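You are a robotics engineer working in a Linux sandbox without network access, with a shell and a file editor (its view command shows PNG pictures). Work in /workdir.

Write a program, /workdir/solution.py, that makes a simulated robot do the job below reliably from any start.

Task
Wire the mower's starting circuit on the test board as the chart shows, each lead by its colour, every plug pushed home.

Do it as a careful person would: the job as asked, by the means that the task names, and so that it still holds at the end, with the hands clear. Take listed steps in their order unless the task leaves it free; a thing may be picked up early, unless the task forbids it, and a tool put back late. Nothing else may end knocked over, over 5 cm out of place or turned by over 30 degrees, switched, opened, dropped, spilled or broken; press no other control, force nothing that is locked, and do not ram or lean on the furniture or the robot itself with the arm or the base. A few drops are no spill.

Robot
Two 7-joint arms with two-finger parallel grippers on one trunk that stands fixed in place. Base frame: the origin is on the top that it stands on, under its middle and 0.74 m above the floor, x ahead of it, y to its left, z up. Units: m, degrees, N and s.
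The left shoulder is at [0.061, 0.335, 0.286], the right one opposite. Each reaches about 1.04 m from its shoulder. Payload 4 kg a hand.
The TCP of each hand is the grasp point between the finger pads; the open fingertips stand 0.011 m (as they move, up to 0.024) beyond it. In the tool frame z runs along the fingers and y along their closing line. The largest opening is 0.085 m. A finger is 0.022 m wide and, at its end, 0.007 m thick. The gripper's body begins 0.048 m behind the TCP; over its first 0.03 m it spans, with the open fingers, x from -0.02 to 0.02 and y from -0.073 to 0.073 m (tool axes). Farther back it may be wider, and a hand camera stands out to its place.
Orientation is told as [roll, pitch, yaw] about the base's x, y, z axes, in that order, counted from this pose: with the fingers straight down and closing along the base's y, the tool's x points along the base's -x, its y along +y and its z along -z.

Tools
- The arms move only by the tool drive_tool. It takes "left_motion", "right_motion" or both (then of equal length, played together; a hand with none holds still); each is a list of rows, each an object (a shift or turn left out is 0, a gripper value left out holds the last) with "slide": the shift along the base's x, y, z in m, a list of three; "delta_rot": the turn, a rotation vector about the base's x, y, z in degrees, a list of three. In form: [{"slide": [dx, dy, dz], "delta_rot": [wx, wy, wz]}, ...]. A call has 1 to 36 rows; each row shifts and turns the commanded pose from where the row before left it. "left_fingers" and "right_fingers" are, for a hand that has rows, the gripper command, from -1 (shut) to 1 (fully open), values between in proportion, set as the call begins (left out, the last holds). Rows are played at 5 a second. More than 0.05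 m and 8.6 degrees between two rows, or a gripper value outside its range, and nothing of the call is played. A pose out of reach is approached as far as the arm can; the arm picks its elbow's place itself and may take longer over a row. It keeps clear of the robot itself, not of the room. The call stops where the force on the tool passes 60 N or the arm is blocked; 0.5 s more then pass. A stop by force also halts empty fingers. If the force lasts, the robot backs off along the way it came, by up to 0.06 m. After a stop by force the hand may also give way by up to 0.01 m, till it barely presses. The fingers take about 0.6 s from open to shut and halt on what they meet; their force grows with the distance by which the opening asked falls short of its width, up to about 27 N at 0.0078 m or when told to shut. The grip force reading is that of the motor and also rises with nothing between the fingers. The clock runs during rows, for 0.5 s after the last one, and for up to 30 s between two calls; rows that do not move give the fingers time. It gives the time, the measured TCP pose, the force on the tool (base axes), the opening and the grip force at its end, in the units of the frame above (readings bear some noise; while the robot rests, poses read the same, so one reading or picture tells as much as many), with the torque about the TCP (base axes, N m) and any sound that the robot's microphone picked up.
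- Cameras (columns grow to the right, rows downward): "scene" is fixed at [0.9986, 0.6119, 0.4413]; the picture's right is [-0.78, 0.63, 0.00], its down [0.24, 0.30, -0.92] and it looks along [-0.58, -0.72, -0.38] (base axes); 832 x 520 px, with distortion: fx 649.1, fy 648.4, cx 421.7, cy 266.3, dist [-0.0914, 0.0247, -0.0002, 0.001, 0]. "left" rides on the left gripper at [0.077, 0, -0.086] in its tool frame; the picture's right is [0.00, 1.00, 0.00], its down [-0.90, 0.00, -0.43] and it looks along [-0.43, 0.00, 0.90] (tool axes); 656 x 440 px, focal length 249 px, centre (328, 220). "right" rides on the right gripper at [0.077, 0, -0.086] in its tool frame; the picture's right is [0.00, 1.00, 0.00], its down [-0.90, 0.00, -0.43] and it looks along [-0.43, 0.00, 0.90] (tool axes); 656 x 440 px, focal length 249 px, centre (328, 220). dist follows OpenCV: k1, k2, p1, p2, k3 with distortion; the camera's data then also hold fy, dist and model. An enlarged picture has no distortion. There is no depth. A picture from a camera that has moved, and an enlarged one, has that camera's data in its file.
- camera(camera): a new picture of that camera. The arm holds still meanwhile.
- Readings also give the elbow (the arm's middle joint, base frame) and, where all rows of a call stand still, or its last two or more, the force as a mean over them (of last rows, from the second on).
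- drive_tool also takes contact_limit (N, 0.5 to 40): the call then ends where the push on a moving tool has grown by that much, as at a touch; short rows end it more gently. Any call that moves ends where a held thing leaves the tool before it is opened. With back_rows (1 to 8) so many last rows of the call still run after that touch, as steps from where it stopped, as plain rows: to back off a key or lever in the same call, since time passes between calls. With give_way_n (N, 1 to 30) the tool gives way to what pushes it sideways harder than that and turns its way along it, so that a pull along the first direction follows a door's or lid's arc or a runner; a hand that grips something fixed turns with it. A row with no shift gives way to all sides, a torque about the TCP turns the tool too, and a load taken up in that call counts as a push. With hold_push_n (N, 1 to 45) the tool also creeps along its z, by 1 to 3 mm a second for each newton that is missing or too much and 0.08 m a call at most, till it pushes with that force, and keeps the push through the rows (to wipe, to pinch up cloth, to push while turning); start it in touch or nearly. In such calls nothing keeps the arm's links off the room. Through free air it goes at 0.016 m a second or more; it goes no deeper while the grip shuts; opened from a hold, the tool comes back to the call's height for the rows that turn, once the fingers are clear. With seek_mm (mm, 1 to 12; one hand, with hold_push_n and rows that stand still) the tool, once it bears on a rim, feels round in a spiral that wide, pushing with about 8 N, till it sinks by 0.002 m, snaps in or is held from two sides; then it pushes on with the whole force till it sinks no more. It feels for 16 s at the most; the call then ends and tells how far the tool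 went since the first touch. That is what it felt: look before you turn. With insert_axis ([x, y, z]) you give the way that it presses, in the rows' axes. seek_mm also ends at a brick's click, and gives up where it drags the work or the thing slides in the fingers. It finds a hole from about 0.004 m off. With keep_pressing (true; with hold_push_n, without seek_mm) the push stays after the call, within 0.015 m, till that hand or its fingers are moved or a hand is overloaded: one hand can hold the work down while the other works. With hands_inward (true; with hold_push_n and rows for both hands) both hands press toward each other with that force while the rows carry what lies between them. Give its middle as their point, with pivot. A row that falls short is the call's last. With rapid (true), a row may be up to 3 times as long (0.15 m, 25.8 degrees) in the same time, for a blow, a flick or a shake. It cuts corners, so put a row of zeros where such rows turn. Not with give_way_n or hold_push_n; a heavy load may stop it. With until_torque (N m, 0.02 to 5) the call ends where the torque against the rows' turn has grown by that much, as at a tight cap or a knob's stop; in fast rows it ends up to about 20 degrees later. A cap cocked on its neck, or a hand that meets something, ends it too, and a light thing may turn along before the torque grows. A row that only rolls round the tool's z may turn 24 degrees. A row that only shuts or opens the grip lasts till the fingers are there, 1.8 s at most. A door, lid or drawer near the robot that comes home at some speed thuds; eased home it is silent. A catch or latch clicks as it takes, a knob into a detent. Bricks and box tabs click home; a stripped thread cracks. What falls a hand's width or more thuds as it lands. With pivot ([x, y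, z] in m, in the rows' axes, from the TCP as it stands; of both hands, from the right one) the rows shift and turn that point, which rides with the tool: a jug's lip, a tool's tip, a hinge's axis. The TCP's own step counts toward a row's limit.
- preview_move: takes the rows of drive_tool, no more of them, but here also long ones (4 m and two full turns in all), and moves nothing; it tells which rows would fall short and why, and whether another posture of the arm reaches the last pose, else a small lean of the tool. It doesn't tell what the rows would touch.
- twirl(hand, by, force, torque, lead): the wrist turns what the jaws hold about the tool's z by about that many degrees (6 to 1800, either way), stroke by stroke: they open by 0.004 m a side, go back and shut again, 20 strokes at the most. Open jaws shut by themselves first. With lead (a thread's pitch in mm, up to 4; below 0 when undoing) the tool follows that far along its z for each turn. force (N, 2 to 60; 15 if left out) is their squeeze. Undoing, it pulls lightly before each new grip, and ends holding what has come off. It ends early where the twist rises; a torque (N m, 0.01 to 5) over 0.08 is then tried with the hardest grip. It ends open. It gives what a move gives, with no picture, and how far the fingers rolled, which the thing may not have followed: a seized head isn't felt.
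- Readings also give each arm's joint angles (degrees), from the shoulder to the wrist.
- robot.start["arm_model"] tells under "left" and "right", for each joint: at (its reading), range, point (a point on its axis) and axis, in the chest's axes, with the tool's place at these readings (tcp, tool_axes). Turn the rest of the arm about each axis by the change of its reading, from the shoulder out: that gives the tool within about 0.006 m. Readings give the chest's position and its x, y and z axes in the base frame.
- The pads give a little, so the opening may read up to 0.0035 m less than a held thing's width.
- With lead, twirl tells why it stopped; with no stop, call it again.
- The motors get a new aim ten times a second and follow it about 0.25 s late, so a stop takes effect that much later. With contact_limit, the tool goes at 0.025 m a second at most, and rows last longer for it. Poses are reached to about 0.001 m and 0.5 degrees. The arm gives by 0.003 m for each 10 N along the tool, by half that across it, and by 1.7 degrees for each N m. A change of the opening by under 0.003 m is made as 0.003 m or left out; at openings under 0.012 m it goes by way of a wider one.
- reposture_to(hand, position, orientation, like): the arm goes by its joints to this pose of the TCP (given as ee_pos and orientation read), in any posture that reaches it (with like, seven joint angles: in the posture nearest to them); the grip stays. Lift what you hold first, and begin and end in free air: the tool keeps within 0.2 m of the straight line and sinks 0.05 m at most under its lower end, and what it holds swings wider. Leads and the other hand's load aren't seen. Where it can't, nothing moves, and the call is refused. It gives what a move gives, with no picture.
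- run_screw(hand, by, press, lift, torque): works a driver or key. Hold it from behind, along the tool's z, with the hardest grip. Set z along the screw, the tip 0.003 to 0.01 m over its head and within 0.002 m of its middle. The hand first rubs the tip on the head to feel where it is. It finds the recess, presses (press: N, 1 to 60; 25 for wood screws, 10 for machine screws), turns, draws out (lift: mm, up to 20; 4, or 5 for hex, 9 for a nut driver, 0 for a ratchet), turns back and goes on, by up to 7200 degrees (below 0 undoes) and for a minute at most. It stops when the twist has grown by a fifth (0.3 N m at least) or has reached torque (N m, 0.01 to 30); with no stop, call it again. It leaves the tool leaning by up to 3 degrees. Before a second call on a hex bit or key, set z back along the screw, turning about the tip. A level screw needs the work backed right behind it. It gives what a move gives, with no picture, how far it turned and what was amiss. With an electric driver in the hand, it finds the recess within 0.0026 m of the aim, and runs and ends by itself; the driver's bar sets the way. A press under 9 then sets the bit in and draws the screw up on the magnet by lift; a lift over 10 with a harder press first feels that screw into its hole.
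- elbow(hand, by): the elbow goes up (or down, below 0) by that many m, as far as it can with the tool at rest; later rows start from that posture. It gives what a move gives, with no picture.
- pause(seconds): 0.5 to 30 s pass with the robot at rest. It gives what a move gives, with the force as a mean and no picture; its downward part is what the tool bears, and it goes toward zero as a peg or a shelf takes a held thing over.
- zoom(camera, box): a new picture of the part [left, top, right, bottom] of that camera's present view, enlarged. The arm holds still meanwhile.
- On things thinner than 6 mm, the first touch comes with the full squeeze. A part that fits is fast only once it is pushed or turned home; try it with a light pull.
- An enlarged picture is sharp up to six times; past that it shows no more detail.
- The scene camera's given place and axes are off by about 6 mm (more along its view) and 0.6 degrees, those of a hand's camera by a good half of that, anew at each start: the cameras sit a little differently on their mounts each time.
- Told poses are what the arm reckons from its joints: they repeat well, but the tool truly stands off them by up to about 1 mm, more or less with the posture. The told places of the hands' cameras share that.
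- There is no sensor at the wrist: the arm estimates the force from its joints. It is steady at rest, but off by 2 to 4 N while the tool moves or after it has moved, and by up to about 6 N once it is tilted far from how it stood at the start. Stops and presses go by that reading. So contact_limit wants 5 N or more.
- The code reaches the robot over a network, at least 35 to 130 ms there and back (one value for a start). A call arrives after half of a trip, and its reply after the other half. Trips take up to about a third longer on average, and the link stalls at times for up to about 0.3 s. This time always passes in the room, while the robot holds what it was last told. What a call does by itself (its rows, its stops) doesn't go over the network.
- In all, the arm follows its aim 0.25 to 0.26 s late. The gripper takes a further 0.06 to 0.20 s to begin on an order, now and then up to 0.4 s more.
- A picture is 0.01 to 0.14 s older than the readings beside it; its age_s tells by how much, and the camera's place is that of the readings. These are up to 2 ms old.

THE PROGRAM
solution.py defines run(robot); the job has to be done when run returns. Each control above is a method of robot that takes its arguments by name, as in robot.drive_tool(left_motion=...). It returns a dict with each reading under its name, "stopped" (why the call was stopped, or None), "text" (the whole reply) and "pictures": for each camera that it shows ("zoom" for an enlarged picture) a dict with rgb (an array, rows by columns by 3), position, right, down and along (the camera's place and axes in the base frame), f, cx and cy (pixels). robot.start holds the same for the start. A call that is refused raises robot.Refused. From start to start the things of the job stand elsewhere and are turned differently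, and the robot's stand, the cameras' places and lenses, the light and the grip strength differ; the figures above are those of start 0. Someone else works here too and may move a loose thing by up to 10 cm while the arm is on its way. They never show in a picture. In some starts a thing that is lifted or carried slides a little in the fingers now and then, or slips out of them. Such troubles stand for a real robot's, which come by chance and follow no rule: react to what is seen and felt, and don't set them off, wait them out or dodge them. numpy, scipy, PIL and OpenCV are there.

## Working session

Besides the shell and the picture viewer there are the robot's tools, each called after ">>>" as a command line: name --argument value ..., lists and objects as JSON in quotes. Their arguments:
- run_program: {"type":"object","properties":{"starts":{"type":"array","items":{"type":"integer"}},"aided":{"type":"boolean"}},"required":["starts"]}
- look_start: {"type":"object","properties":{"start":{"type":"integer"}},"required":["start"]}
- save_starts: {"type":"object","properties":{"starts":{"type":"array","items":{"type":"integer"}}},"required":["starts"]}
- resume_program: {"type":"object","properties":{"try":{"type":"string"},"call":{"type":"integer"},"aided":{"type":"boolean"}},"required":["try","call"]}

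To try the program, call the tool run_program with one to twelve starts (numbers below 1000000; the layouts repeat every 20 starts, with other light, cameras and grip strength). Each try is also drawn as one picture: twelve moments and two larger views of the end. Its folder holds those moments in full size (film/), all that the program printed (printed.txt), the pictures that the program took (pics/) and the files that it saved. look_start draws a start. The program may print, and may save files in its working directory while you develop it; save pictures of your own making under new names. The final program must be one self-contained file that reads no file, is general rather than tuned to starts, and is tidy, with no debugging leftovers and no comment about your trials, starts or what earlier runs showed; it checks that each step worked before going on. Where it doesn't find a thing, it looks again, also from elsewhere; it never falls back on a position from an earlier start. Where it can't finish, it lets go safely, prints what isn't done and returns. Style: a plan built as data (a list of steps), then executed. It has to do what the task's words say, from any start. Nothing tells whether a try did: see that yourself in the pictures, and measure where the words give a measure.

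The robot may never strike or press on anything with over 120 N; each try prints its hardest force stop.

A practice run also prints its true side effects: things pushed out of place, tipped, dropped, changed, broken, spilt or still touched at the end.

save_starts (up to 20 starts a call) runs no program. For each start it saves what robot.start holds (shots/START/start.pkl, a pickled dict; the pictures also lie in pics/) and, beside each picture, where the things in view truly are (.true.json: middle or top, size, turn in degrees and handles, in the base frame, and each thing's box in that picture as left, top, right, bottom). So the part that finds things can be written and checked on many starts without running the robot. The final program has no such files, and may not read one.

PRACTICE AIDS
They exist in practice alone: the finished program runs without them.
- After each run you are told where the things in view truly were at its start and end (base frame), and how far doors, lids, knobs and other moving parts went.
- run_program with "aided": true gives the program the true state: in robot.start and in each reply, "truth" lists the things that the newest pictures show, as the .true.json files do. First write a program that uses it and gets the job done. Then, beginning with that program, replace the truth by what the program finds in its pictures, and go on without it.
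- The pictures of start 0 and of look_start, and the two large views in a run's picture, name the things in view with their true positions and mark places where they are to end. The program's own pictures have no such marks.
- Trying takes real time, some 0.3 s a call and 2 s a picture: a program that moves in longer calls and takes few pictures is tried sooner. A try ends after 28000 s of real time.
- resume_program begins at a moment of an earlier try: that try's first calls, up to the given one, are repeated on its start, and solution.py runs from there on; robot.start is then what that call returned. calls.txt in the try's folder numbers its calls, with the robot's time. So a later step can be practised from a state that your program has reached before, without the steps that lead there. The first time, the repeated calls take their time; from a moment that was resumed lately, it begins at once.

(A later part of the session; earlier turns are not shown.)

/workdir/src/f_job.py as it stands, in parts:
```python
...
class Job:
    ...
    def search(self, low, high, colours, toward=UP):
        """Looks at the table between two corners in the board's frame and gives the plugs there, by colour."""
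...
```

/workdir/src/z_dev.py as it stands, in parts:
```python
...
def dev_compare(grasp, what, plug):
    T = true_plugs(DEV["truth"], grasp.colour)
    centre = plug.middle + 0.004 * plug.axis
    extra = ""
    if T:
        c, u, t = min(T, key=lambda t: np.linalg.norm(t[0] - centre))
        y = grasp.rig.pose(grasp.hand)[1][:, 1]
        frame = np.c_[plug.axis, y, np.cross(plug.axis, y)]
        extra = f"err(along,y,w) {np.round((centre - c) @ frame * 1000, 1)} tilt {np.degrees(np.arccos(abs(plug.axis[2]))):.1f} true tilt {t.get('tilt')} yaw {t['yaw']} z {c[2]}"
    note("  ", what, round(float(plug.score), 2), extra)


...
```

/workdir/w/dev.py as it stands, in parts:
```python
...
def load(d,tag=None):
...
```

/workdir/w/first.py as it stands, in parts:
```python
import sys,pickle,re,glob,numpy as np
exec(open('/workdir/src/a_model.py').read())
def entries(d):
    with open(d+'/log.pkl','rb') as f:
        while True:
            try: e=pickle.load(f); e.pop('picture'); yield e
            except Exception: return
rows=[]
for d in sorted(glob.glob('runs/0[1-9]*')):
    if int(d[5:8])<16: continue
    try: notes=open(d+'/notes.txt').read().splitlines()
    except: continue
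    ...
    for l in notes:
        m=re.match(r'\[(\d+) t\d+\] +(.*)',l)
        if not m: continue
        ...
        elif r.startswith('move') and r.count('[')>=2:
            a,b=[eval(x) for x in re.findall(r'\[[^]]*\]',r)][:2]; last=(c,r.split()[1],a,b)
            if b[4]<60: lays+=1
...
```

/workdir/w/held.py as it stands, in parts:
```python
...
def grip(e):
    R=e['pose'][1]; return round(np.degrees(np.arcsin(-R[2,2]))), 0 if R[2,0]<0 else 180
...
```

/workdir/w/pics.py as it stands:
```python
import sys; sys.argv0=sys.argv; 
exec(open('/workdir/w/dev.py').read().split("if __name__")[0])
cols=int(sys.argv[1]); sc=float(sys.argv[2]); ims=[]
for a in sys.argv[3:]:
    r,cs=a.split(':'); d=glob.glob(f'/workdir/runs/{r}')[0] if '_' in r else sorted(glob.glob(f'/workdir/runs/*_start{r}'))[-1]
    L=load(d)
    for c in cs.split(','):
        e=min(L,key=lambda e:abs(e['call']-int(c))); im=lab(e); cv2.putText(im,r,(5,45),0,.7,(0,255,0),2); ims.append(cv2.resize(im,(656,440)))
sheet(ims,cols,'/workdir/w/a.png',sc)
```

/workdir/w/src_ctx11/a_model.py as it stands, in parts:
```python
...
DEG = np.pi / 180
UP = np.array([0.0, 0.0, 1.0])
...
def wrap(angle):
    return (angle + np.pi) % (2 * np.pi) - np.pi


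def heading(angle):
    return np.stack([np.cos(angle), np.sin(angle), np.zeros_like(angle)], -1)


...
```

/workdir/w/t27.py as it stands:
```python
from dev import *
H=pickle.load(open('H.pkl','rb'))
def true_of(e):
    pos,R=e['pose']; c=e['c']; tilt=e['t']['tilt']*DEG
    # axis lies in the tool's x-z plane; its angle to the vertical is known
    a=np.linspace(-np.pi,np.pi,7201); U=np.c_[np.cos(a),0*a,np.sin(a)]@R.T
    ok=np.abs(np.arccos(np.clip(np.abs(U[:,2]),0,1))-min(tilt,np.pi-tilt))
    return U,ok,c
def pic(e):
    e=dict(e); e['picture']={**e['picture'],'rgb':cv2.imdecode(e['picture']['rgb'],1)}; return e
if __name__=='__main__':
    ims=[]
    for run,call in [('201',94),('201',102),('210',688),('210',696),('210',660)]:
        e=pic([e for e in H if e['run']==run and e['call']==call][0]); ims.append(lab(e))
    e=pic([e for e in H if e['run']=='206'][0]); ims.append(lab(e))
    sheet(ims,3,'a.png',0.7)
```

View /workdir/w/a.png

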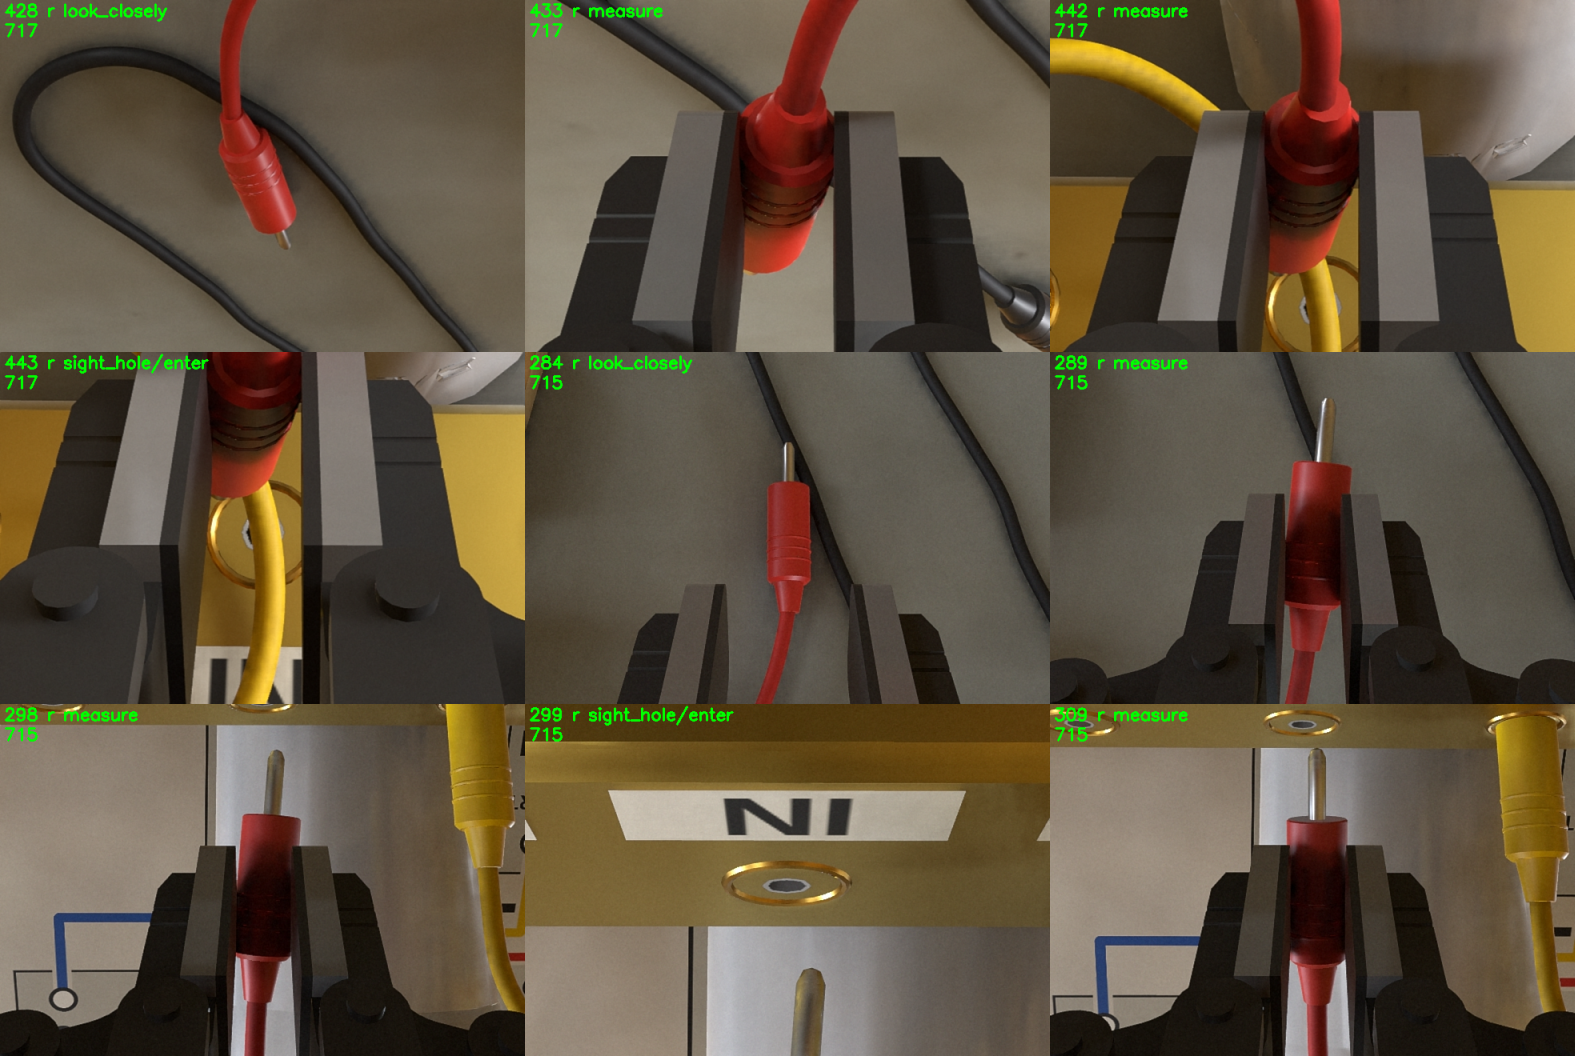

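```bash
cd /workdir; cat > w/gripstat.py <<'EOF'
import sys,pickle,re,glob,numpy as np
exec(open('/workdir/src/a_model.py').read())
def entries(d):
    with open(d+'/log.pkl','rb') as f:
        while True:
            try: e=pickle.load(f); e.pop('picture'); yield e
            except Exception: return
rows=[]
for d in sorted(glob.glob('runs/0[1-9]*')):
    if int(d[5:8]) not in (23,25,33,40): continue
    notes=open(d+'/notes.txt').read().splitlines()
    E={e['call']:e for e in entries(d)}
    cur=None
    for l in notes:
        m=re.match(r'\[(\d+) t\d+\] +(.*)',l)
        if not m: continue
        c,r=int(m.group(1)),m.group(2)
        if r.startswith('move') and r.count('[')>=2:
            a,b=[eval(x) for x in re.findall(r'\[[^]]*\]',r)][:2]
            cur=dict(run=d[5:].replace('_start',':'),call=c,a=a,b=b,pecks=[],tilts=[],scores=[],end='',gap=None,yaw=None,sock=None); rows.append(cur)
        elif cur is None: continue
        elif r.startswith('lying') and 'yaw' in r: cur['yaw']=float(re.search(r'yaw (\S+)',r).group(1))-90
        elif r.startswith('gap'): cur['gap']=float(r.split()[-1])
        elif r.startswith('peck'): cur['pecks'].append(float(r.split()[-1]))
        elif r.startswith('socket') and cur['sock'] is None: cur['sock']=float(r.split()[1])
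        elif r.startswith('held') and 'true tilt' in r and c in E:
            t=float(re.search(r'true tilt (\S+)',r).group(1))*DEG; y=(float(re.search(r'yaw (\S+)',r).group(1))-90)*DEG
            u=heading(np.array(y))*np.sin(t)+UP*np.cos(t)
            cur['tilts'].append(np.degrees(np.arcsin(abs(u@E[c]['pose'][1][:,1])))); cur['scores'].append(float(r.split()[1]))
        elif r.startswith('TROUBLE') and not cur['end']: cur['end']=r[8:40]
        elif r.startswith('SEATED') and not cur['end']: cur['end']='ok'
rows=[r for r in rows if r['pecks'] and r['gap'] is not None and r['yaw'] is not None and len(r['tilts'])>1]
pickle.dump(rows,open('w/gripstat.pkl','wb'))
print(len(rows))
G=np.array([r['gap'] for r in rows]); print('gap',np.percentile(G,[5,25,50,75,90,95,99]).round(2))
T=np.array([r['tilts'][1] for r in rows]); print('tilt',np.percentile(T,[5,25,50,75,90,95,99]).round(2))
S=np.array([r['sock'] for r in rows]); print('sock',np.percentile(S,[1,5,10,25,50,75,90]).round(2))
for r in rows:
    mis=abs(wrap((r['yaw']-r['a'][3])*DEG))/DEG; mis=min(mis,abs(180-mis))
    if len(r['pecks'])>1 or r['tilts'][1]>3 or r['gap']>1.8 or r['end']!='ok' or r['sock']<.45:
        print(r['run'],r['call'],f"grip({r['a'][5]:.0f},{r['a'][6]:.0f},{r['a'][7]*1000:.0f}) gap {r['gap']:.1f} mis {mis:.0f} tilt",np.round(r['tilts'][:3]).astype(int),'sc',r['scores'][:3],'sock',r['sock'],'p',np.round(r['pecks'][:5]).astype(int),len(r['pecks']),r['end'])
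EOF
python3 w/gripstat.py
```

```text
247
gap [-0.69 -0.18  0.19  0.58  0.91  1.27  2.3 ]
tilt [0.02 0.13 0.31 0.91 1.82 3.05 7.46]
sock [0.39 0.46 0.56 0.64 0.69 0.77 0.82]
023:400 242 grip(48,0,0) gap 0.9 mis 12 tilt [18  3  2] sc [1.39, 1.32, 1.3] sock 0.73 p [7] 1 ok
023:401 129 grip(30,180,0) gap 0.8 mis 5 tilt [1 2 1] sc [0.95, 0.96, 1.2] sock 0.6 p [-1  1] 2 ok
023:401 233 grip(48,0,0) gap 0.1 mis 32 tilt [33  2  3] sc [1.44, 1.47, 1.41] sock 0.75 p [0 5] 2 ok
023:401 415 grip(37,180,0) gap -0.5 mis 7 tilt [12  0  1] sc [1.11, 1.12, 1.09] sock 0.43 p [5] 1 ok
023:402 324 grip(37,180,0) gap 0.4 mis 1 tilt [1 0 0] sc [1.13, 1.18, 1.31] sock 0.4 p [6] 1 ok
023:403 88 grip(30,180,0) gap 0.0 mis 0 tilt [0 1 0] sc [1.12, 1.09, 1.23] sock 0.44 p [3] 1 ok
023:408 119 grip(23,180,0) gap -0.6 mis 14 tilt [6 0 2] sc [1.24, 1.19, 1.21] sock 0.66 p [2] 1 its plug isn't felt in switch ST
023:409 289 grip(15,180,0) gap 2.5 mis 14 tilt [3 3 2] sc [1.07, 1.1, 1.15] sock 0.69 p [4] 1 ok
023:409 480 grip(30,180,0) gap 0.4 mis 14 tilt [5 0 0] sc [0.7, 0.91, 0.89] sock 0.79 p [3 2 2 3] 4 ok
023:412 91 grip(37,180,0) gap 0.5 mis 14 tilt [1 0 0] sc [1.29, 1.19, 1.23] sock 0.43 p [3] 1 ok
023:412 279 grip(30,180,0) gap -0.2 mis 8 tilt [2 1 1] sc [0.99, 1.2, 1.12] sock 0.4 p [3 6] 2 ok
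025:413 276 grip(41,0,0) gap 0.0 mis 7 tilt [7 6 2] sc [1.18, 1.12, 1.29] sock 0.69 p [0 2] 2 ok
025:414 345 grip(30,180,0) gap 0.5 mis 0 tilt [1 0 0] sc [1.33, 1.32, 1.33] sock 0.42 p [8] 1 ok
025:414 403 grip(30,180,0) gap 0.4 mis 8 tilt [6 3 4] sc [0.85, 1.01, 1.09] sock 0.68 p [-1  2] 2 ok
025:414 629 grip(23,180,5) gap 0.3 mis 14 tilt [13  1  3] sc [1.18, 1.17, 1.23] sock 0.82 p [-1 -1 -1  0  0] 14 the hole of motor + wasn't found
025:414 934 grip(30,180,0) gap 1.0 mis 0 tilt [0 0 0] sc [1.0, 1.05, 0.98] sock 0.79 p [8 9] 2 ok
025:414 1095 grip(48,0,0) gap -0.9 mis 8 tilt [1 7 0] sc [1.47, 1.02, 0.88] sock 0.32 p [7 1] 2 ok
025:415 157 grip(15,180,0) gap 2.3 mis 2 tilt [2 0 1] sc [1.1, 1.31, 1.36] sock 0.69 p [5] 1 ok
025:415 595 grip(15,180,7) gap -0.2 mis 33 tilt [34  2  2] sc [1.32, 1.21, 1.26] sock 0.86 p [ 0  0 -1  7] 4 ok
025:416 273 grip(15,180,0) gap 2.1 mis 14 tilt [3 3 4] sc [1.1, 0.96, 1.05] sock 0.66 p [-1  0  0  0  7] 5 ok
025:419 690 grip(30,180,0) gap 0.2 mis 2 tilt [5 0] sc [0.73, 0.76] sock 0.72 p [1] 1 its plug slipped out of the fing
033:435 261 grip(41,0,0) gap 2.0 mis 1 tilt [1 1 1] sc [1.44, 1.42, 1.49] sock 0.67 p [4] 1 ok
033:435 475 grip(48,0,0) gap -0.4 mis 7 tilt [1 0 0] sc [1.33, 1.42, 1.4] sock 0.75 p [5 1] 2 ok
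033:438 198 grip(23,180,0) gap 0.1 mis 0 tilt [1 0 0] sc [1.34, 1.23, 1.17] sock 0.83 p [-1  8] 2 ok
033:503 325 grip(30,180,0) gap -0.3 mis 12 tilt [12  7  8] sc [1.06, 1.23, 1.17] sock 0.38 p [3 6] 2 ok
033:507 448 grip(37,180,0) gap -0.3 mis 60 tilt [43  8  1] sc [1.09, 1.21, 1.13] sock 0.4 p [6] 1 ok
040:600 91 grip(37,180,0) gap 0.2 mis 0 tilt [0 0 0] sc [1.13, 1.31, 1.25] sock 0.41 p [6] 1 ok
040:600 236 grip(41,0,0) gap -1.1 mis 1 tilt [2 6 1] sc [1.35, 1.31, 1.4] sock 0.71 p [7] 1 ok
040:606 723 grip(23,180,0) gap 0.6 mis 1 tilt [0 0 0] sc [0.89, 0.89, 0.88] sock 0.66 p [0 0 3 0 3] 5 its plug slipped out of the fing
040:705 301 grip(15,180,0) gap 2.1 mis 15 tilt [0 1 1] sc [1.21, 1.14, 1.22] sock 0.7 p [5] 1 ok
040:707 282 grip(23,180,0) gap 2.4 mis 0 tilt [1 1 0] sc [1.17, 1.13, 1.08] sock 0.72 p [8] 1 ok
040:707 441 grip(15,180,7) gap 0.4 mis 20 tilt [10 11 24] sc [1.05, 1.08, 1.02] sock 0.72 p [3] 1 its plug isn't felt in motor +
040:711 584 grip(41,0,0) gap 1.9 mis 0 tilt [1 1 0] sc [1.64, 1.35, 1.42] sock 0.75 p [5] 1 ok
040:714 515 grip(30,180,0) gap 0.9 mis 12 tilt [7 4 3] sc [0.86, 1.01, 1.13] sock 0.66 p [-1  4] 2 ok
040:714 817 grip(15,180,0) gap 1.0 mis 0 tilt [0 1 1] sc [1.06, 1.2, 1.24] sock 0.76 p [-1  2] 2 ok
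040:714 951 grip(30,180,0) gap 0.3 mis 1 tilt [1 0 0] sc [0.98, 1.07, 0.97] sock 0.75 p [7 5] 2 ok
040:714 999 grip(30,180,0) gap 0.2 mis 7 tilt [5 6 0] sc [0.89, 1.06, 1.08] sock 0.64 p [7] 1 ok
040:715 276 grip(41,0,0) gap 2.0 mis 0 tilt [ 3  5 13] sc [1.18, 1.19, 1.07] sock 0.7 p [ 1  0 -9 -3 -1] 11 its plug isn't felt in solenoid 
040:716 137 grip(23,180,0) gap 2.2 mis 7 tilt [2 2 3] sc [1.02, 1.03, 1.11] sock 0.66 p [6] 1 ok
040:716 186 grip(30,180,0) gap -0.0 mis 0 tilt [0 0 0] sc [1.19, 1.31, 1.32] sock 0.74 p [-2  6] 2 ok
040:717 422 grip(30,180,0) gap 1.2 mis 18 tilt [17  8  8] sc [0.69, 0.8, 0.82] sock 0.34 p [-4 -4 -4 -4  2] 5 its plug slipped out of the fing
040:718 331 grip(37,180,0) gap 0.1 mis 10 tilt [ 3  2 12] sc [1.03, 1.0, 0.95] sock 0.85 p [ -3 -16 -16 -16 -16] 14 the hole of motor + wasn't found
040:718 484 grip(23,180,5) gap -0.4 mis 4 tilt [14  2  1] sc [1.02, 1.16, 1.21] sock 0.78 p [-3  1 -3  2] 4 ok
040:719 364 grip(15,180,7) gap 0.5 mis 19 tilt [16  2 13] sc [1.17, 1.11, 1.21] sock 0.88 p [4 6] 2 ok
```

```bash
cd /workdir; cat > w/p10.py <<'EOF'
import re,glob,numpy as np
for d in sorted(glob.glob('runs/040*')+glob.glob('runs/033*')):
    L=open(d+'/notes.txt').read().splitlines(); hand=''
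    for i,l in enumerate(L):
        if '] move' in l: hand=l.split('move ')[1][0]
        if '] peck' in l and 0<float(l.split()[-1])<3.7:
            out=f"{d[14:]} {hand} d{float(l.split()[-1]):.1f}:"
            for k in L[i+2:i+16]:
                if ' load ' in k:
                    a,b=[np.array(x.split(),float) for x in re.findall(r'\[([^]]*)\]',k)[1:3]]
                    out+=f" ({np.hypot(*a[:2]):.0f},{a[2]:.0f}N,{-b[2]:.1f})"
                elif 'in?' in k: out+=' IN '+' '.join(k.split()[3:]); break
                elif 'peck' in k or 'TROUBLE' in k: break
            print(out)
EOF
python3 w/p10.py; f(){ echo "--- $1 $2"; awk -v a=$2 -v b=$3 '{c=substr($1,2)+0} c>=a && c<=b' runs/040_start$1/notes.txt | grep -vE "found|settle" | cut -c1-150; }; f 606 723 785; f 707 441 495
```

```text
435 l d1.6: (6,9N,0.1) (1,5N,3.8) (1,6N,7.2) IN True 8.488 0.4282
435 l d1.2: (2,5N,5.8) (4,11N,5.9) IN True 6.531 1.593
503 r d3.0: (1,13N,0.3) (1,13N,0.3) (1,13N,0.3)
600 r d2.4: (1,4N,7.1) IN True 9.389 0.306
606 l d1.0: (1,3N,6.1) IN True 7.36 0.5472
606 l d3.2: (0,6N,2.5) (1,6N,5.7) IN True 9.255 1.94
606 r d3.1: (2,13N,1.7) (2,13N,1.7) (0,12N,1.8)
606 r d3.1: (2,15N,1.6) (2,15N,1.6) (2,14N,2.0) (1,15N,2.2) (1,15N,2.2)
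705 r d3.6: (1,8N,4.6) IN True 9.175 0.3134
705 l d2.9: (2,6N,4.0) (3,10N,5.0) IN True 8.16 1.171
707 l d3.3: (2,6N,1.3) (2,9N,2.1) (2,9N,2.5) (2,9N,3.0) (3,9N,3.7) (4,9N,5.1) IN True 9.946 4.647
711 r d1.7: (3,6N,6.3) IN True 7.336 0.05401
711 r d2.7: (2,7N,5.0) IN True 7.673 1.63
714 r d2.2: (3,10N,4.9) IN True 7.314 0.2487
715 r d0.9: (2,20N,1.4) (2,21N,1.6) (3,20N,2.0) (3,19N,2.1) (2,18N,2.2)
715 r d0.2: (2,21N,1.7) (1,21N,1.9) (2,20N,2.3) (1,18N,2.4) (1,18N,2.4)
715 l d2.8: (4,6N,4.5) IN True 7.113 0.5159
715 r d1.9: (5,6N,7.1) IN True 8.848 0.3359
717 r d2.0: (3,27N,0.7) (3,27N,0.7) (1,26N,0.9)
718 l d1.2: (2,7N,3.3) (4,11N,3.4) (2,11N,3.4)
718 l d2.1: (2,6N,3.9) (2,9N,4.8) (2,10N,5.0) IN True 6.729 0.6067
719 r d3.2: (1,5N,5.1) IN True 8.214 2.153
719 l d3.6: (3,8N,0.2) (2,10N,0.8) (0,10N,0.8) (0,9N,0.8)
--- 606 723
[723 t1321]    option battery - True 0.2 1.6 right
[723 t1321] move right 1.6 [0.339, -0.741, 0.006, -3.0, 1.0, 23.0, 180.0, 0.0] [0.161, -0.669, 0.12, 30.0, 90.0, 23.0, 180.0, 0.0]
[730 t1338] close [0.7, 0.77] 0.34 [-1.0272 -3.3542  2.4772]
[730 t1338]    lying 0.34 err(along,y,w) [-1.2 -2.5  1.6] tilt 82.5 true tilt 90 yaw 88.0 z 0.006
[732 t1344]    gap mm 0.6312
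[735 t1348]    prior 0.34 err(along,y,w) [-0.5 -0.6  1. ] tilt 82.5 true tilt 90 yaw 87.0 z 0.046
[735 t1348]    held 0.89 err(along,y,w) [-0.8 -0.4  0.4] tilt 89.1 true tilt 90 yaw 87.0 z 0.046
[744 t1361]    prior 0.34 err(along,y,w) [-0.8 -0.3  1.3] tilt 0.4 true tilt 8 yaw 120.0 z 0.134
[744 t1361]    held 0.89 err(along,y,w) [-0.8  0.3  0.2] tilt 7.8 true tilt 8 yaw 120.0 z 0.134
[745 t1361] socket 0.66 [-0.4977  0.1258  0.1627] cord 0.136
[748 t1366] peck [0. 0. 0.] depth -0.2951
[750 t1367]    prior 0.34 err(along,y,w) [-0.3  0.6  1.3] tilt 0.2 true tilt 9 yaw 120.0 z 0.128
[750 t1367]    held 0.88 err(along,y,w) [-1.1  1.   0.9] tilt 8.4 true tilt 9 yaw 120.0 z 0.128
[754 t1372] peck [0. 0. 0.] depth -0.1561
[756 t1374]    prior 0.34 err(along,y,w) [-0.3 -0.3  1.3] tilt 0.1 true tilt 9 yaw 120.0 z 0.128
[756 t1374]    held 0.93 err(along,y,w) [-0.8 -0.2  1. ] tilt 9.3 true tilt 9 yaw 120.0 z 0.128
[758 t1378] peck [-1.3856 -0.8     0.    ] depth 3.087
[758 t1378]       load [0. 0. 0.] [0. 0. 0.] 0.0106
[759 t1381]       load [ 0.1  2.3 13. ] [-0.4  0.2 -1.7] 0.0106
[760 t1382]       load [-0.2  2.3 12.9] [-0.4  0.2 -1.7] 0.0106
[761 t1384]       load [-0.3 -0.3 11.9] [-0.5  0.5 -1.8] 0.0106
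[762 t1386]    pressed 10 - [-0.9  1.5 -2.2]
[764 t1387]    prior 0.34 err(along,y,w) [-0.   0.4  2.3] tilt 0.1 true tilt 9 yaw 120.0 z 0.127
[764 t1387]    held 0.88 err(along,y,w) [-0.9  0.5  1. ] tilt 7.8 true tilt 9 yaw 120.0 z 0.127
[767 t1392] peck [1.3856 0.8    0.    ] depth -0.2733
[769 t1393]    prior 0.34 err(along,y,w) [-0.4  0.9  1.8] tilt 0.4 true tilt 9 yaw 120.0 z 0.128
[769 t1393]    held 0.91 err(along,y,w) [-1.5  1.2  0.8] tilt 8.0 true tilt 9 yaw 120.0 z 0.128
[771 t1398] peck [-0.75   1.299  0.   ] depth 3.126
[771 t1398]       load [0. 0. 0.] [0. 0. 0.] 0.0106
[772 t1401]       load [ 0.5 -1.7 15.3] [-0.2  0.1 -1.6] 0.0103
[773 t1402]       load [ 0.5 -1.8 15.1] [-0.2  0.1 -1.6] 0.0103
[774 t1404]       load [ 1.9 -0.5 14.1] [-0.4 -0.1 -2. ] 0.0103
[775 t1405]       load [ 0.1  0.6 14.7] [ 0.1 -0.3 -2.2] 0.0103
[776 t1406]       load [ 0.3  0.6 14.6] [ 0.1 -0.3 -2.2] 0.0103
[777 t1408]    pressed 10 - [2.7 1.1 0. ]
[779 t1417] SHAKE True None
[784 t1427] TROUBLE its plug slipped out of the fingers
--- 707 441
[441 t763]    option motor + True 0 3.4 left
[441 t763] move left 3.4 [0.216, -0.212, 0.006, 23.0, 4.0, 15.0, 180.0, 0.007] [0.266, -0.447, 0.074, 60.0, 90.0, 15.0, 180.0, 0.007]
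[447 t772] close [0.83, 0.8] 0.66 [2.4172 0.0504 0.3621]
[447 t772]    lying 0.66 err(along,y,w) [ 0.9 -0.5 -0.7] tilt 82.8 true tilt 83 yaw 133.0 z 0.007
[449 t777]    gap mm 0.4483
[452 t780]    prior 0.66 err(along,y,w) [ 1.  -0.5 -0.4] tilt 82.7 true tilt 85 yaw 123.0 z 0.046
[452 t780]    held 1.05 err(along,y,w) [1.7 0.1 0.3] tilt 72.4 true tilt 85 yaw 123.0 z 0.046
[461 t793]    prior 1.05 err(along,y,w) [2.5 0.3 0.3] tilt 0.2 true tilt 13 yaw -150.0 z 0.092
[461 t793]    held 1.08 err(along,y,w) [2.7 0.5 0.3] tilt 0.9 true tilt 13 yaw -150.0 z 0.092
[462 t793] socket 0.72 [-0.0621 -0.4163  0.1512] cord 0
[466 t801] peck [0. 0. 0.] depth 3.282
[466 t801]       load [0. 0. 0.] [0. 0. 0.] 0.0121
[467 t803]       load [-1.5 -1.5  5.9] [-1.6 -2.3 -1.3] 0.0121
[468 t805]       load [-2.2 -0.4  9. ] [-2.4 -3.6 -2.1] 0.0121
[469 t806]       load [-1.4 -1.5  9.3] [-2.8 -4.1 -2.5] 0.0121
[470 t808]       load [-1.2 -1.8  9.1] [-3.3 -4.6 -3. ] 0.0121
[471 t809]       load [-1.6 -2.9  9.4] [-3.8 -5.3 -3.7] 0.0121
[472 t810]       load [-2.  -4.   8.9] [-4.8 -6.8 -5.1] 0.0121
[473 t813]    pressed 10 - [ 0.2 -2.2  0.7]
[474 t813]    prior 1.08 err(along,y,w) [ 5.1  1.1 -4.6] tilt 0.8 true tilt 30 yaw -156.0 z 0.074
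[474 t813]    held 1.02 err(along,y,w) [ 6.7  0.7 -2.6] tilt 4.6 true tilt 30 yaw -156.0 z 0.074
[474 t813]    in? True 9.946 4.647
[474 t813]       load [0. 0. 0.] [0. 0. 0.] 0.0121
[475 t816]       load [-0.5 -1.1  5.3] [-1.7 -2.8 -3.2] 0.0121
[476 t819]       load [-0.4 -1.7  4.7] [ -1.1  -2.1 -13.1] 0.0116
[477 t821]    pressed 22 - [0.7 0.6 0. ]
[482 t829]    pinch 0 20
[487 t835]    pinch 0.008 0.1
[489 t842] SHAKE True None
[494 t851] TROUBLE its plug isn't felt in motor +
[494 t851] move right 0.2 [0.266, -0.447, 0.081, 255.0, 90.0, 45.0, 180.0, 0.0] [0.266, -0.447, 0.081, 255.0, 90.0, 45.0, 180.0, 0.0]
```

```bash
cd /workdir; python3 w/pics.py 4 0.7 606:734,743,744,750,756,764,770 707:452,461,462,470 718:342,351,352,358,364
```

```text
(no output)
```

View /workdir/w/a.png

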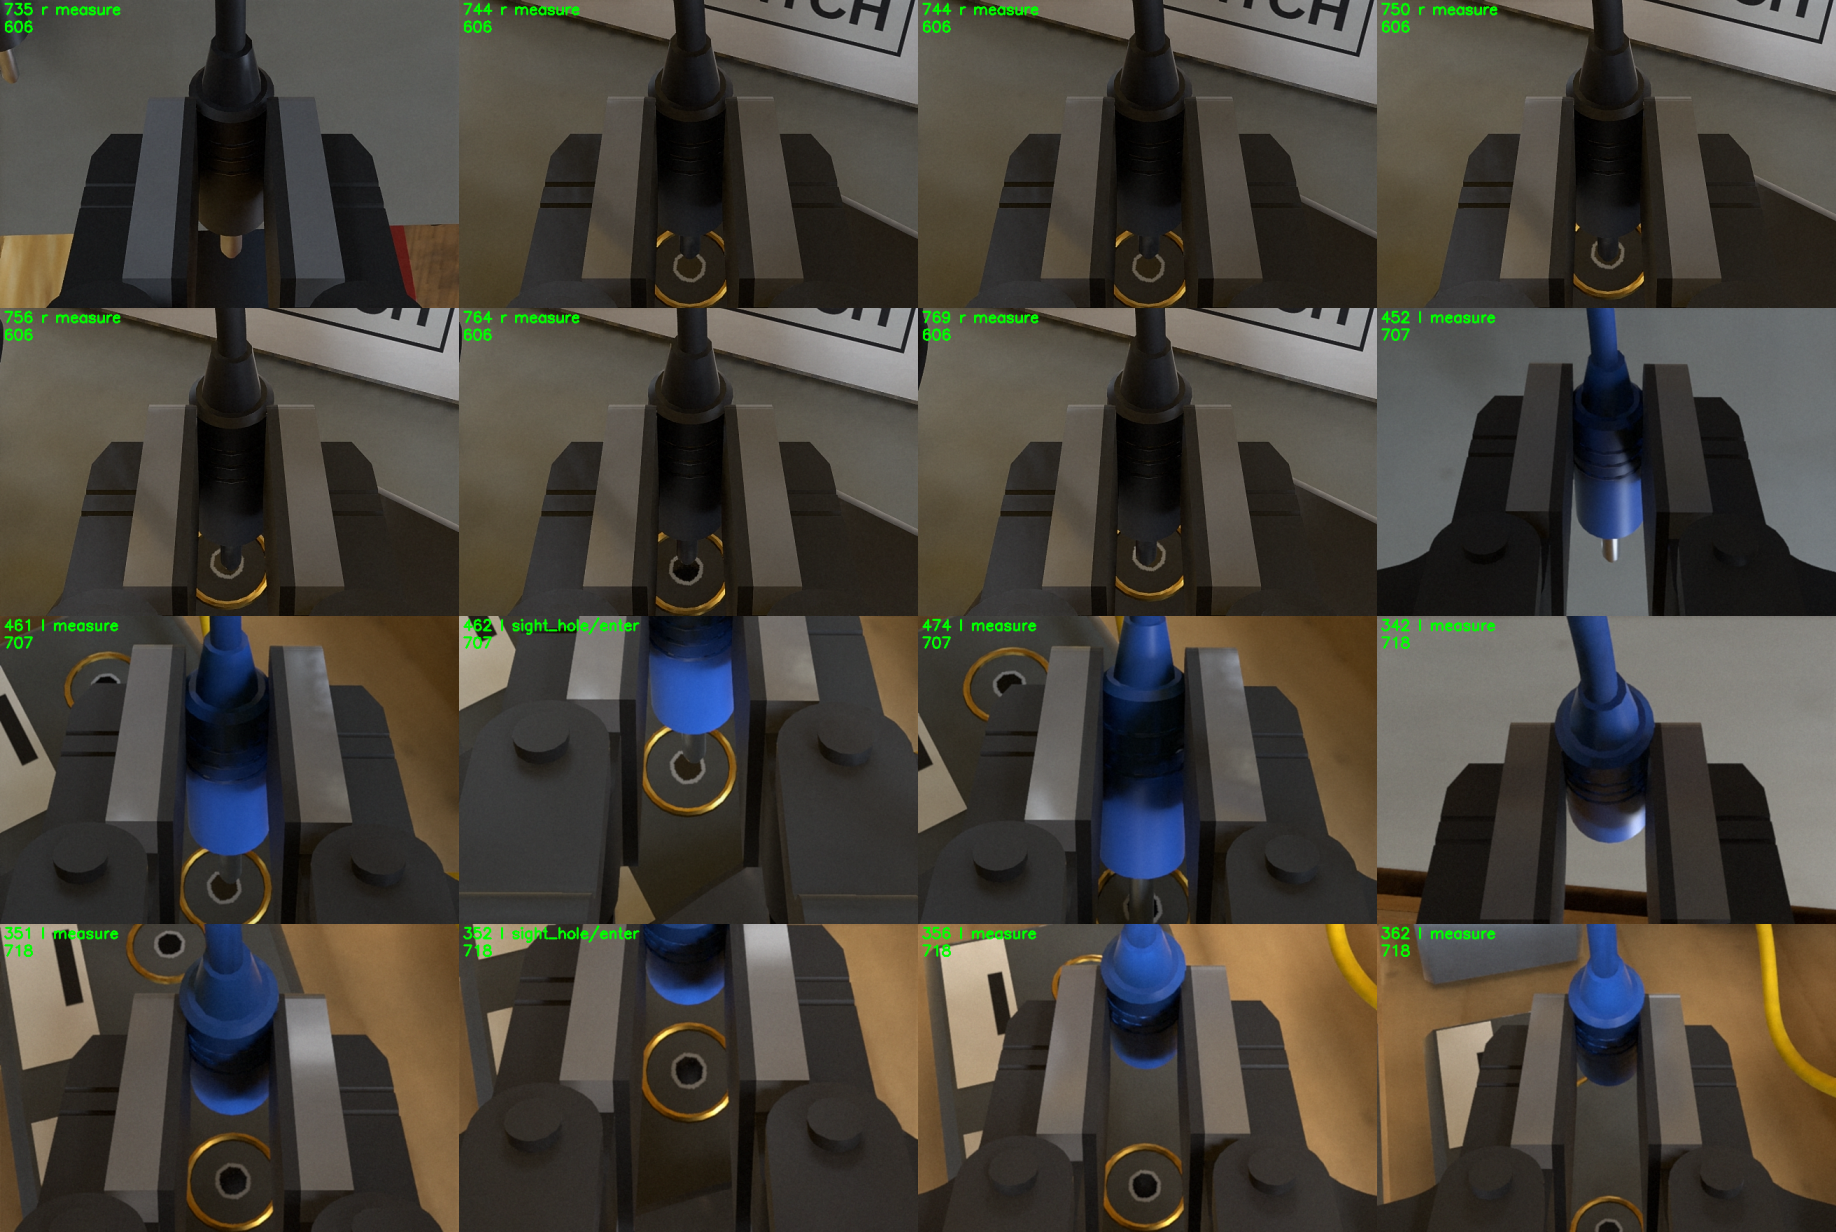

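```bash
cd /workdir; cat > w/heldstat.py <<'EOF'
import sys,pickle,re,glob,numpy as np
exec(open('/workdir/src/a_model.py').read())
def entries(d):
    with open(d+'/log.pkl','rb') as f:
        while True:
            try: e=pickle.load(f); e.pop('picture'); yield e
            except Exception: return
n=0; errs=[]
for d in sorted(glob.glob('runs/0[1-9]*')):
    if int(d[5:8]) not in (33,39,40): continue
    notes=open(d+'/notes.txt').read().splitlines(); col=''
    for i,l in enumerate(notes):
        m=re.match(r'\[(\d+) t\d+\] +(.*)',l)
        if not m: continue
        c,r=int(m.group(1)),m.group(2)
        if r.startswith('== wire'): col=r.split()[3]
        if r.startswith('move') and r.count('[')>=2: a=eval(re.findall(r'\[[^]]*\]',r)[0]); k=0
        if r.startswith('held') and 'true tilt' in r and 'prior' in notes[i-1]:
            g=lambda s:(float(s.split('err')[0].split()[-1]),np.array(re.search(r'w\) \[([^]]*)\]',s).group(1).split(),float),float(re.search(r'\] tilt (\S+)',s).group(1)),float(re.search(r'true tilt (\S+)',s).group(1)))
            P,H=g(notes[i-1]),g(r); n+=1; k+=1
            t=H[3] if H[3]<=90 else 180-H[3]
            if abs(P[2]-H[2])>3.5 or abs(H[2]-t)>4:
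                print(d[5:].replace('_start',':'),c,col,f"({a[5]:.0f},{a[6]:.0f},{a[7]*1000:.0f}) k{k} prior {P[0]:.2f} {P[2]:.0f} w{P[1][2]:.1f}| held {H[0]:.2f} {H[2]:.0f} w{H[1][2]:.1f}| true {t:.0f}", 'FIT' if abs(H[2]-t)<abs(P[2]-t)-2 else 'PRIOR' if abs(P[2]-t)<abs(H[2]-t)-2 else '')
print(n)
EOF
python3 w/heldstat.py | cut -c1-120
```

```text
033:438 355 blue (37,180,0) k1 prior 0.66 83 w0.8| held 0.91 76 w1.5| true 84 PRIOR
033:503 336 blue (30,180,0) k1 prior 0.66 82 w-0.7| held 1.06 74 w1.0| true 82 PRIOR
033:503 345 blue (30,180,0) k2 prior 1.06 0 w1.4| held 1.23 19 w2.0| true 9 
033:503 356 blue (30,180,0) k3 prior 1.23 0 w2.2| held 1.17 9 w-0.2| true 10 FIT
033:503 430 black (23,180,0) k1 prior 0.44 81 w1.0| held 0.97 90 w0.5| true 90 FIT
033:507 258 red (30,180,0) k1 prior 0.69 80 w-0.1| held 1.31 84 w-0.0| true 84 FIT
033:507 427 blue (-40,180,0) k1 prior 0.42 84 w2.2| held 1.19 87 w1.6| true 90 FIT
033:507 459 blue (37,180,0) k1 prior 0.64 72 w-1.2| held 1.09 65 w0.8| true 73 PRIOR
033:507 468 blue (37,180,0) k2 prior 1.09 0 w1.0| held 1.21 9 w-0.5| true 8 FIT
033:507 515 black (30,180,0) k1 prior 0.35 84 w2.0| held 1.20 90 w0.6| true 90 FIT
033:507 528 black (30,180,0) k3 prior 1.00 0 w-0.4| held 0.93 8 w2.4| true 0 PRIOR
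033:507 560 black (-40,180,0) k1 prior 0.31 89 w1.5| held 1.12 74 w0.1| true 72 FIT
040:600 473 black (23,180,0) k3 prior 1.06 0 w-1.0| held 0.93 8 w0.5| true 3 
040:606 735 black (23,180,0) k1 prior 0.34 82 w1.0| held 0.89 89 w0.4| true 90 FIT
040:606 744 black (23,180,0) k2 prior 0.34 0 w1.3| held 0.89 8 w0.2| true 8 FIT
040:606 750 black (23,180,0) k3 prior 0.34 0 w1.3| held 0.88 8 w0.9| true 9 FIT
040:606 756 black (23,180,0) k4 prior 0.34 0 w1.3| held 0.93 9 w1.0| true 9 FIT
040:606 764 black (23,180,0) k5 prior 0.34 0 w2.3| held 0.88 8 w1.0| true 9 FIT
040:606 769 black (23,180,0) k6 prior 0.34 0 w1.8| held 0.91 8 w0.8| true 9 FIT
040:606 858 black (30,180,0) k3 prior 1.06 0 w0.1| held 0.91 4 w3.2| true 0 PRIOR
040:705 357 blue (-40,180,0) k1 prior 0.45 84 w0.1| held 1.24 89 w-1.4| true 90 FIT
040:707 452 blue (15,180,7) k1 prior 0.66 83 w-0.4| held 1.05 72 w0.3| true 85 PRIOR
040:707 461 blue (15,180,7) k2 prior 1.05 0 w0.3| held 1.08 1 w0.3| true 13 
040:707 474 blue (15,180,7) k3 prior 1.08 1 w-4.6| held 1.02 5 w-2.6| true 30 FIT
040:707 867 black (23,180,0) k3 prior 0.94 0 w0.5| held 0.73 8 w2.4| true 1 PRIOR
040:709 159 yellow (-40,180,0) k1 prior 0.45 90 w0.9| held 1.33 88 w0.4| true 81 FIT
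040:714 975 black (30,180,0) k3 prior 1.07 0 w-0.9| held 0.97 11 w1.7| true 1 PRIOR
040:714 977 black (30,180,0) k4 prior 0.97 11 w1.4| held 0.98 0 w-1.6| true 1 FIT
040:714 1020 black (30,180,0) k2 prior 0.89 0 w-2.4| held 1.06 6 w-1.4| true 6 FIT
040:715 298 red (41,0,0) k2 prior 1.18 0 w1.6| held 1.19 1 w2.5| true 6 
040:715 309 red (41,0,0) k3 prior 1.19 0 w3.6| held 1.07 11 w1.7| true 17 FIT
040:715 319 red (41,0,0) k4 prior 1.07 0 w3.2| held 1.06 13 w1.0| true 15 FIT
040:715 367 red (41,0,0) k12 prior 1.13 6 w3.0| held 1.07 18 w1.3| true 8 PRIOR
040:715 373 red (41,0,0) k13 prior 1.07 5 w2.1| held 0.57 11 w3.1| true 1 PRIOR
040:715 380 red (41,0,0) k14 prior 1.07 6 w2.1| held 0.48 7 w-0.3| true 16 
040:715 664 black (30,180,0) k2 prior 1.18 0 w0.0| held 0.90 4 w-0.6| true 3 
040:715 672 black (30,180,0) k3 prior 1.18 0 w0.1| held 0.91 10 w1.3| true 2 PRIOR
040:717 433 red (30,180,0) k1 prior 0.68 88 w0.2| held 0.69 78 w-7.1| true 88 PRIOR
040:717 442 red (30,180,0) k2 prior 0.68 0 w2.1| held 0.80 2 w2.1| true 8 
040:717 449 red (30,180,0) k3 prior 0.68 0 w1.6| held 0.82 0 w2.1| true 8 
040:717 455 red (30,180,0) k4 prior 0.68 0 w1.4| held 0.85 2 w2.1| true 9 
040:717 461 red (30,180,0) k5 prior 0.68 0 w0.9| held 0.80 3 w2.0| true 9 FIT
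040:717 467 red (30,180,0) k6 prior 0.68 0 w0.3| held 0.83 19 w6.2| true 9 
040:718 351 blue (37,180,0) k2 prior 1.03 0 w4.4| held 1.00 10 w9.2| true 3 PRIOR
040:718 356 blue (37,180,0) k3 prior 1.00 0 w9.4| held 0.95 7 w6.6| true 13 FIT
040:718 362 blue (37,180,0) k4 prior 0.95 1 w6.3| held 0.68 9 w10.8| true 19 FIT
040:718 368 blue (37,180,0) k5 prior 0.95 1 w6.5| held 0.71 8 w10.9| true 19 FIT
040:718 374 blue (37,180,0) k6 prior 0.95 1 w6.5| held 0.78 20 w6.9| true 19 FIT
040:718 380 blue (37,180,0) k7 prior 0.95 1 w6.8| held 0.81 18 w7.7| true 19 FIT
040:718 386 blue (37,180,0) k8 prior 0.95 1 w6.2| held 0.79 17 w7.2| true 19 FIT
040:718 391 blue (37,180,0) k9 prior 0.95 1 w6.5| held 0.90 19 w6.4| true 19 FIT
040:718 398 blue (37,180,0) k10 prior 0.95 0 w6.5| held 0.65 5 w10.8| true 19 FIT
040:718 404 blue (37,180,0) k11 prior 0.95 1 w6.9| held 0.81 17 w7.6| true 19 FIT
040:718 410 blue (37,180,0) k12 prior 0.95 1 w6.3| held 0.77 18 w7.7| true 19 FIT
040:718 416 blue (37,180,0) k13 prior 0.95 1 w6.3| held 0.83 17 w8.0| true 19 FIT
040:718 422 blue (37,180,0) k14 prior 0.95 1 w5.9| held 0.63 6 w10.2| true 19 FIT
040:718 428 blue (37,180,0) k15 prior 0.95 1 w6.5| held 0.67 10 w10.1| true 19 FIT
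040:718 434 blue (37,180,0) k16 prior 0.95 1 w6.4| held 0.65 18 w6.2| true 18 FIT
040:718 440 blue (37,180,0) k17 prior 0.95 1 w6.6| held 0.75 18 w7.9| true 19 FIT
040:718 496 blue (23,180,5) k1 prior 0.66 72 w-2.5| held 1.02 81 w2.0| true 82 FIT
040:719 384 blue (15,180,7) k2 prior 1.17 0 w-1.2| held 1.11 12 w0.1| true 2 PRIOR
040:719 396 blue (15,180,7) k3 prior 1.11 0 w-0.5| held 1.21 14 w-1.3| true 14 FIT
040:719 445 black (30,180,0) k2 prior 0.34 0 w-1.0| held 0.82 5 w-1.2| true 4 FIT
520
```

```bash
cd /workdir; grep -n "PLUG_RINGS" -B2 -A6 src/b_vision2.py | head -50; sed -n 1,40p w/dev.py; ls w/*.py | tr '\n' ' '; grep -l fit_held w/*.py
```

```text
215-
216-
217:PLUG_RINGS = np.array([  # circles round a plug: how far along it, radius, and how surely an edge shows there or doesn't
218-    (0.015, 0.0059, 2), (-0.001, 0.006, 0.7), (-0.004, 0.006, 0.7), (-0.007, 0.006, 0.7), (-0.012, 0.006, 1.5),
219-    (-0.013, 0.005, 1), (-0.013, 0.004, 1), (-0.021, 0.0027, 1), (-0.021, 0.002, 0.5), (0.003, 0.006, -1),
220-    (0.007, 0.006, -1), (0.011, 0.006, -1), (-0.0098, 0.006, -1), (-0.0157, 0.0036, -1), (-0.0183, 0.0031, -1)])
221-
222-
223-def fit_held(view, colour, expected, side):
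--
229-    sight = unit(np.cross(side, np.cross(expected.middle - view.eye, side)))
230-    frame, arc = np.array([sight, np.cross(side, sight), side]), np.radians(np.linspace(-54, 54, 15))[:, None]
231:    (along, radius, weights), scale = PLUG_RINGS.T[..., None, None], view.scale(expected.middle)
232-    onward = view.project(expected.middle + 0.01 * expected.axis) - view.project(expected.middle)
233-
234-    def plugs(x):
235-        """Middles, axes and directions to the near side, for shifts along the frame and turns in the fingers."""
236-        cos, sin = np.cos(x[:, 3:]), np.sin(x[:, 3:])
237-        return expected.middle + x[:, :3] @ frame, cos * expected.axis + sin * near, cos * near - sin * expected.axis
import sys,glob,pickle,time,os; sys.path.insert(0,'/workdir/w')
exec(''.join(open(f).read() for f in sorted(glob.glob('/workdir/src/*.py'))))
def note(*a): print(*[_fmt(x) for x in a])
from show import sheet
def load(d,tag=None):
    out=[]
    with open(d+'/log.pkl','rb') as f:
        while True:
            try: e=pickle.load(f)
            except EOFError: break
            if tag and tag not in e['tag']: continue
            e['picture']['rgb']=cv2.imdecode(e['picture']['rgb'],1); out.append(e)
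    return out
def viewof(e,mount=None):
    v=View(e['picture'],(e['mount'] if e['mount'] is not None else np.zeros(6)) if mount is None else mount)
    if e['pose'] is not None:
        b=hand_balls(e['opening']); b[:,:3]=carried(*e['pose'],b[:,:3]); v.cover_with(b)
    return v
def lab(e,im=None):
    im=e['picture']['rgb'].copy() if im is None else im
    cv2.putText(im,f"{e['call']} {e['hand'][0]} {e['tag'][:34]}",(5,20),0,.7,(0,255,0),2); return im
def draw(im,v,m,u,col=(0,255,0),r=20):
    for p in PlugImage(v,'red',Plug(0,m,u)).edges(m[None],u[None])[0][0]: cv2.circle(im,(int((p[0]-.5)*16),int((p[1]-.5)*16)),r,col,-1,cv2.LINE_AA,4)
if __name__=='__main__':
    # dev.py run cols scale [tag | call numbers]
    L=load(sys.argv[1]); a=sys.argv[4:]
    if a and a[0].isdigit(): L=[e for e in L if str(e['call']) in a]
    elif a: L=[e for e in L if any(x in e['tag'] for x in a)]
    sheet([lab(e) for e in L],int(sys.argv[2]),'/workdir/w/a.png',float(sys.argv[3]))
w/ba.py w/collect.py w/coltest.py w/cordtest.py w/dev.py w/exp_spin.py w/final_v1.py w/first.py w/gripstat.py w/held.py w/held2.py w/held3.py w/held4.py w/held5.py w/heldstat.py w/iktest.py w/isin.py w/lib0.py w/model.py w/mont.py w/p10.py w/parts.py w/pics.py w/plot.py w/prof.py w/show.py w/t1.py w/t10.py w/t11.py w/t12.py w/t13.py w/t14.py w/t15.py w/t16.py w/t17.py w/t18.py w/t19.py w/t2.py w/t20.py w/t21.py w/t22.py w/t23.py w/t24.py w/t25.py w/t26.py w/t27.py w/t28.py w/t29.py w/t3.py w/t30.py w/t31.py w/t32.py w/t33.py w/t34.py w/t35.py w/t36.py w/t37.py w/t38.py w/t39.py w/t4.py w/t40.py w/t41.py w/t42.py w/t43.py w/t44.py w/t45.py w/t46.py w/t47.py w/t5.py w/t6.py w/t7.py w/t8.py w/t9.py w/trail.py w/truth.py w/util.py w/wire.py w/final_v1.py
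w/held2.py
w/held5.py
```

```bash
cd /workdir; cat w/held5.py; ls -la w/*.pkl
```

```text
from t27 import *
rnd=np.random.default_rng(int(sys.argv[1])); out=[]; t0=time.time()
big=len(sys.argv)>2
for k,e in list(enumerate(H))[int(sys.argv[1])%2::2]:
    if e['grip'][0]<10: continue
    e=pic(e); v=viewof(e); pos,R=e['pose']; side=R[:,1]
    u=unit(e['cands'].mean(0)); m=e['c']-0.004*u; m=m-side*((m-pos)@side)
    w=np.cross(side,u); th=rnd.normal()*(5 if big else 3)*DEG
    ex=Plug(0,m+rnd.normal()*0.001*w+(rnd.uniform(-.005,.005) if big else rnd.normal()*0.001)*u,u*np.cos(th)+w*np.sin(th))
    p=fit_held(v,e['colour'],ex,side)
    errs=[((p.middle+0.029*p.axis-e['c']-0.025*cu), np.cross(cu,p.axis)@side/DEG,cu) for cu in e['cands']]
    tip,da,cu=min(errs,key=lambda x:abs(x[1]))
    out.append((k,np.array([tip@cu,tip@np.cross(side,cu),tip@side])*1000,da,p,ex,(u@v.axes[2]),e['colour']))
pickle.dump(out,open(f'held_{sys.argv[1]}.pkl','wb')); print((time.time()-t0)/len(out))
-rw-r--r-- 1 agent agent 227042312 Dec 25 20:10 w/C.pkl
-rw-r--r-- 1 agent agent 166625547 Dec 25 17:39 w/D.pkl
-rw-r--r-- 1 agent agent 100921921 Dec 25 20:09 w/F.pkl
-rw-r--r-- 1 agent agent 167012372 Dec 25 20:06 w/H.pkl
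-rw-r--r-- 1 agent agent       633 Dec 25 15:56 w/R.pkl
-rw-r--r-- 1 agent agent   8156302 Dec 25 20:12 w/T.pkl
-rw-r--r-- 1 agent agent  25990817 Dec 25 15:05 w/ba.pkl
-rw-r--r-- 1 agent agent    866440 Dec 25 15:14 w/c.pkl
-rw-r--r-- 1 agent agent     76056 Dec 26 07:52 w/first.pkl
-rw-r--r-- 1 agent agent     83302 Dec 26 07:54 w/gripstat.pkl
-rw-r--r-- 1 agent agent     69905 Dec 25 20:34 w/held_0.pkl
-rw-r--r-- 1 agent agent     67798 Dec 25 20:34 w/held_1.pkl
-rw-r--r-- 1 agent agent    222602 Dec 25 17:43 w/rows_black_a.pkl
-rw-r--r-- 1 agent agent     75047 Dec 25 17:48 w/rows_black_b.pkl
-rw-r--r-- 1 agent agent     40904 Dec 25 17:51 w/rows_blue_b.pkl
-rw-r--r-- 1 agent agent     44158 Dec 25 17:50 w/rows_red_b.pkl
-rw-r--r-- 1 agent agent     34180 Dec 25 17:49 w/rows_yellow_b.pkl
```

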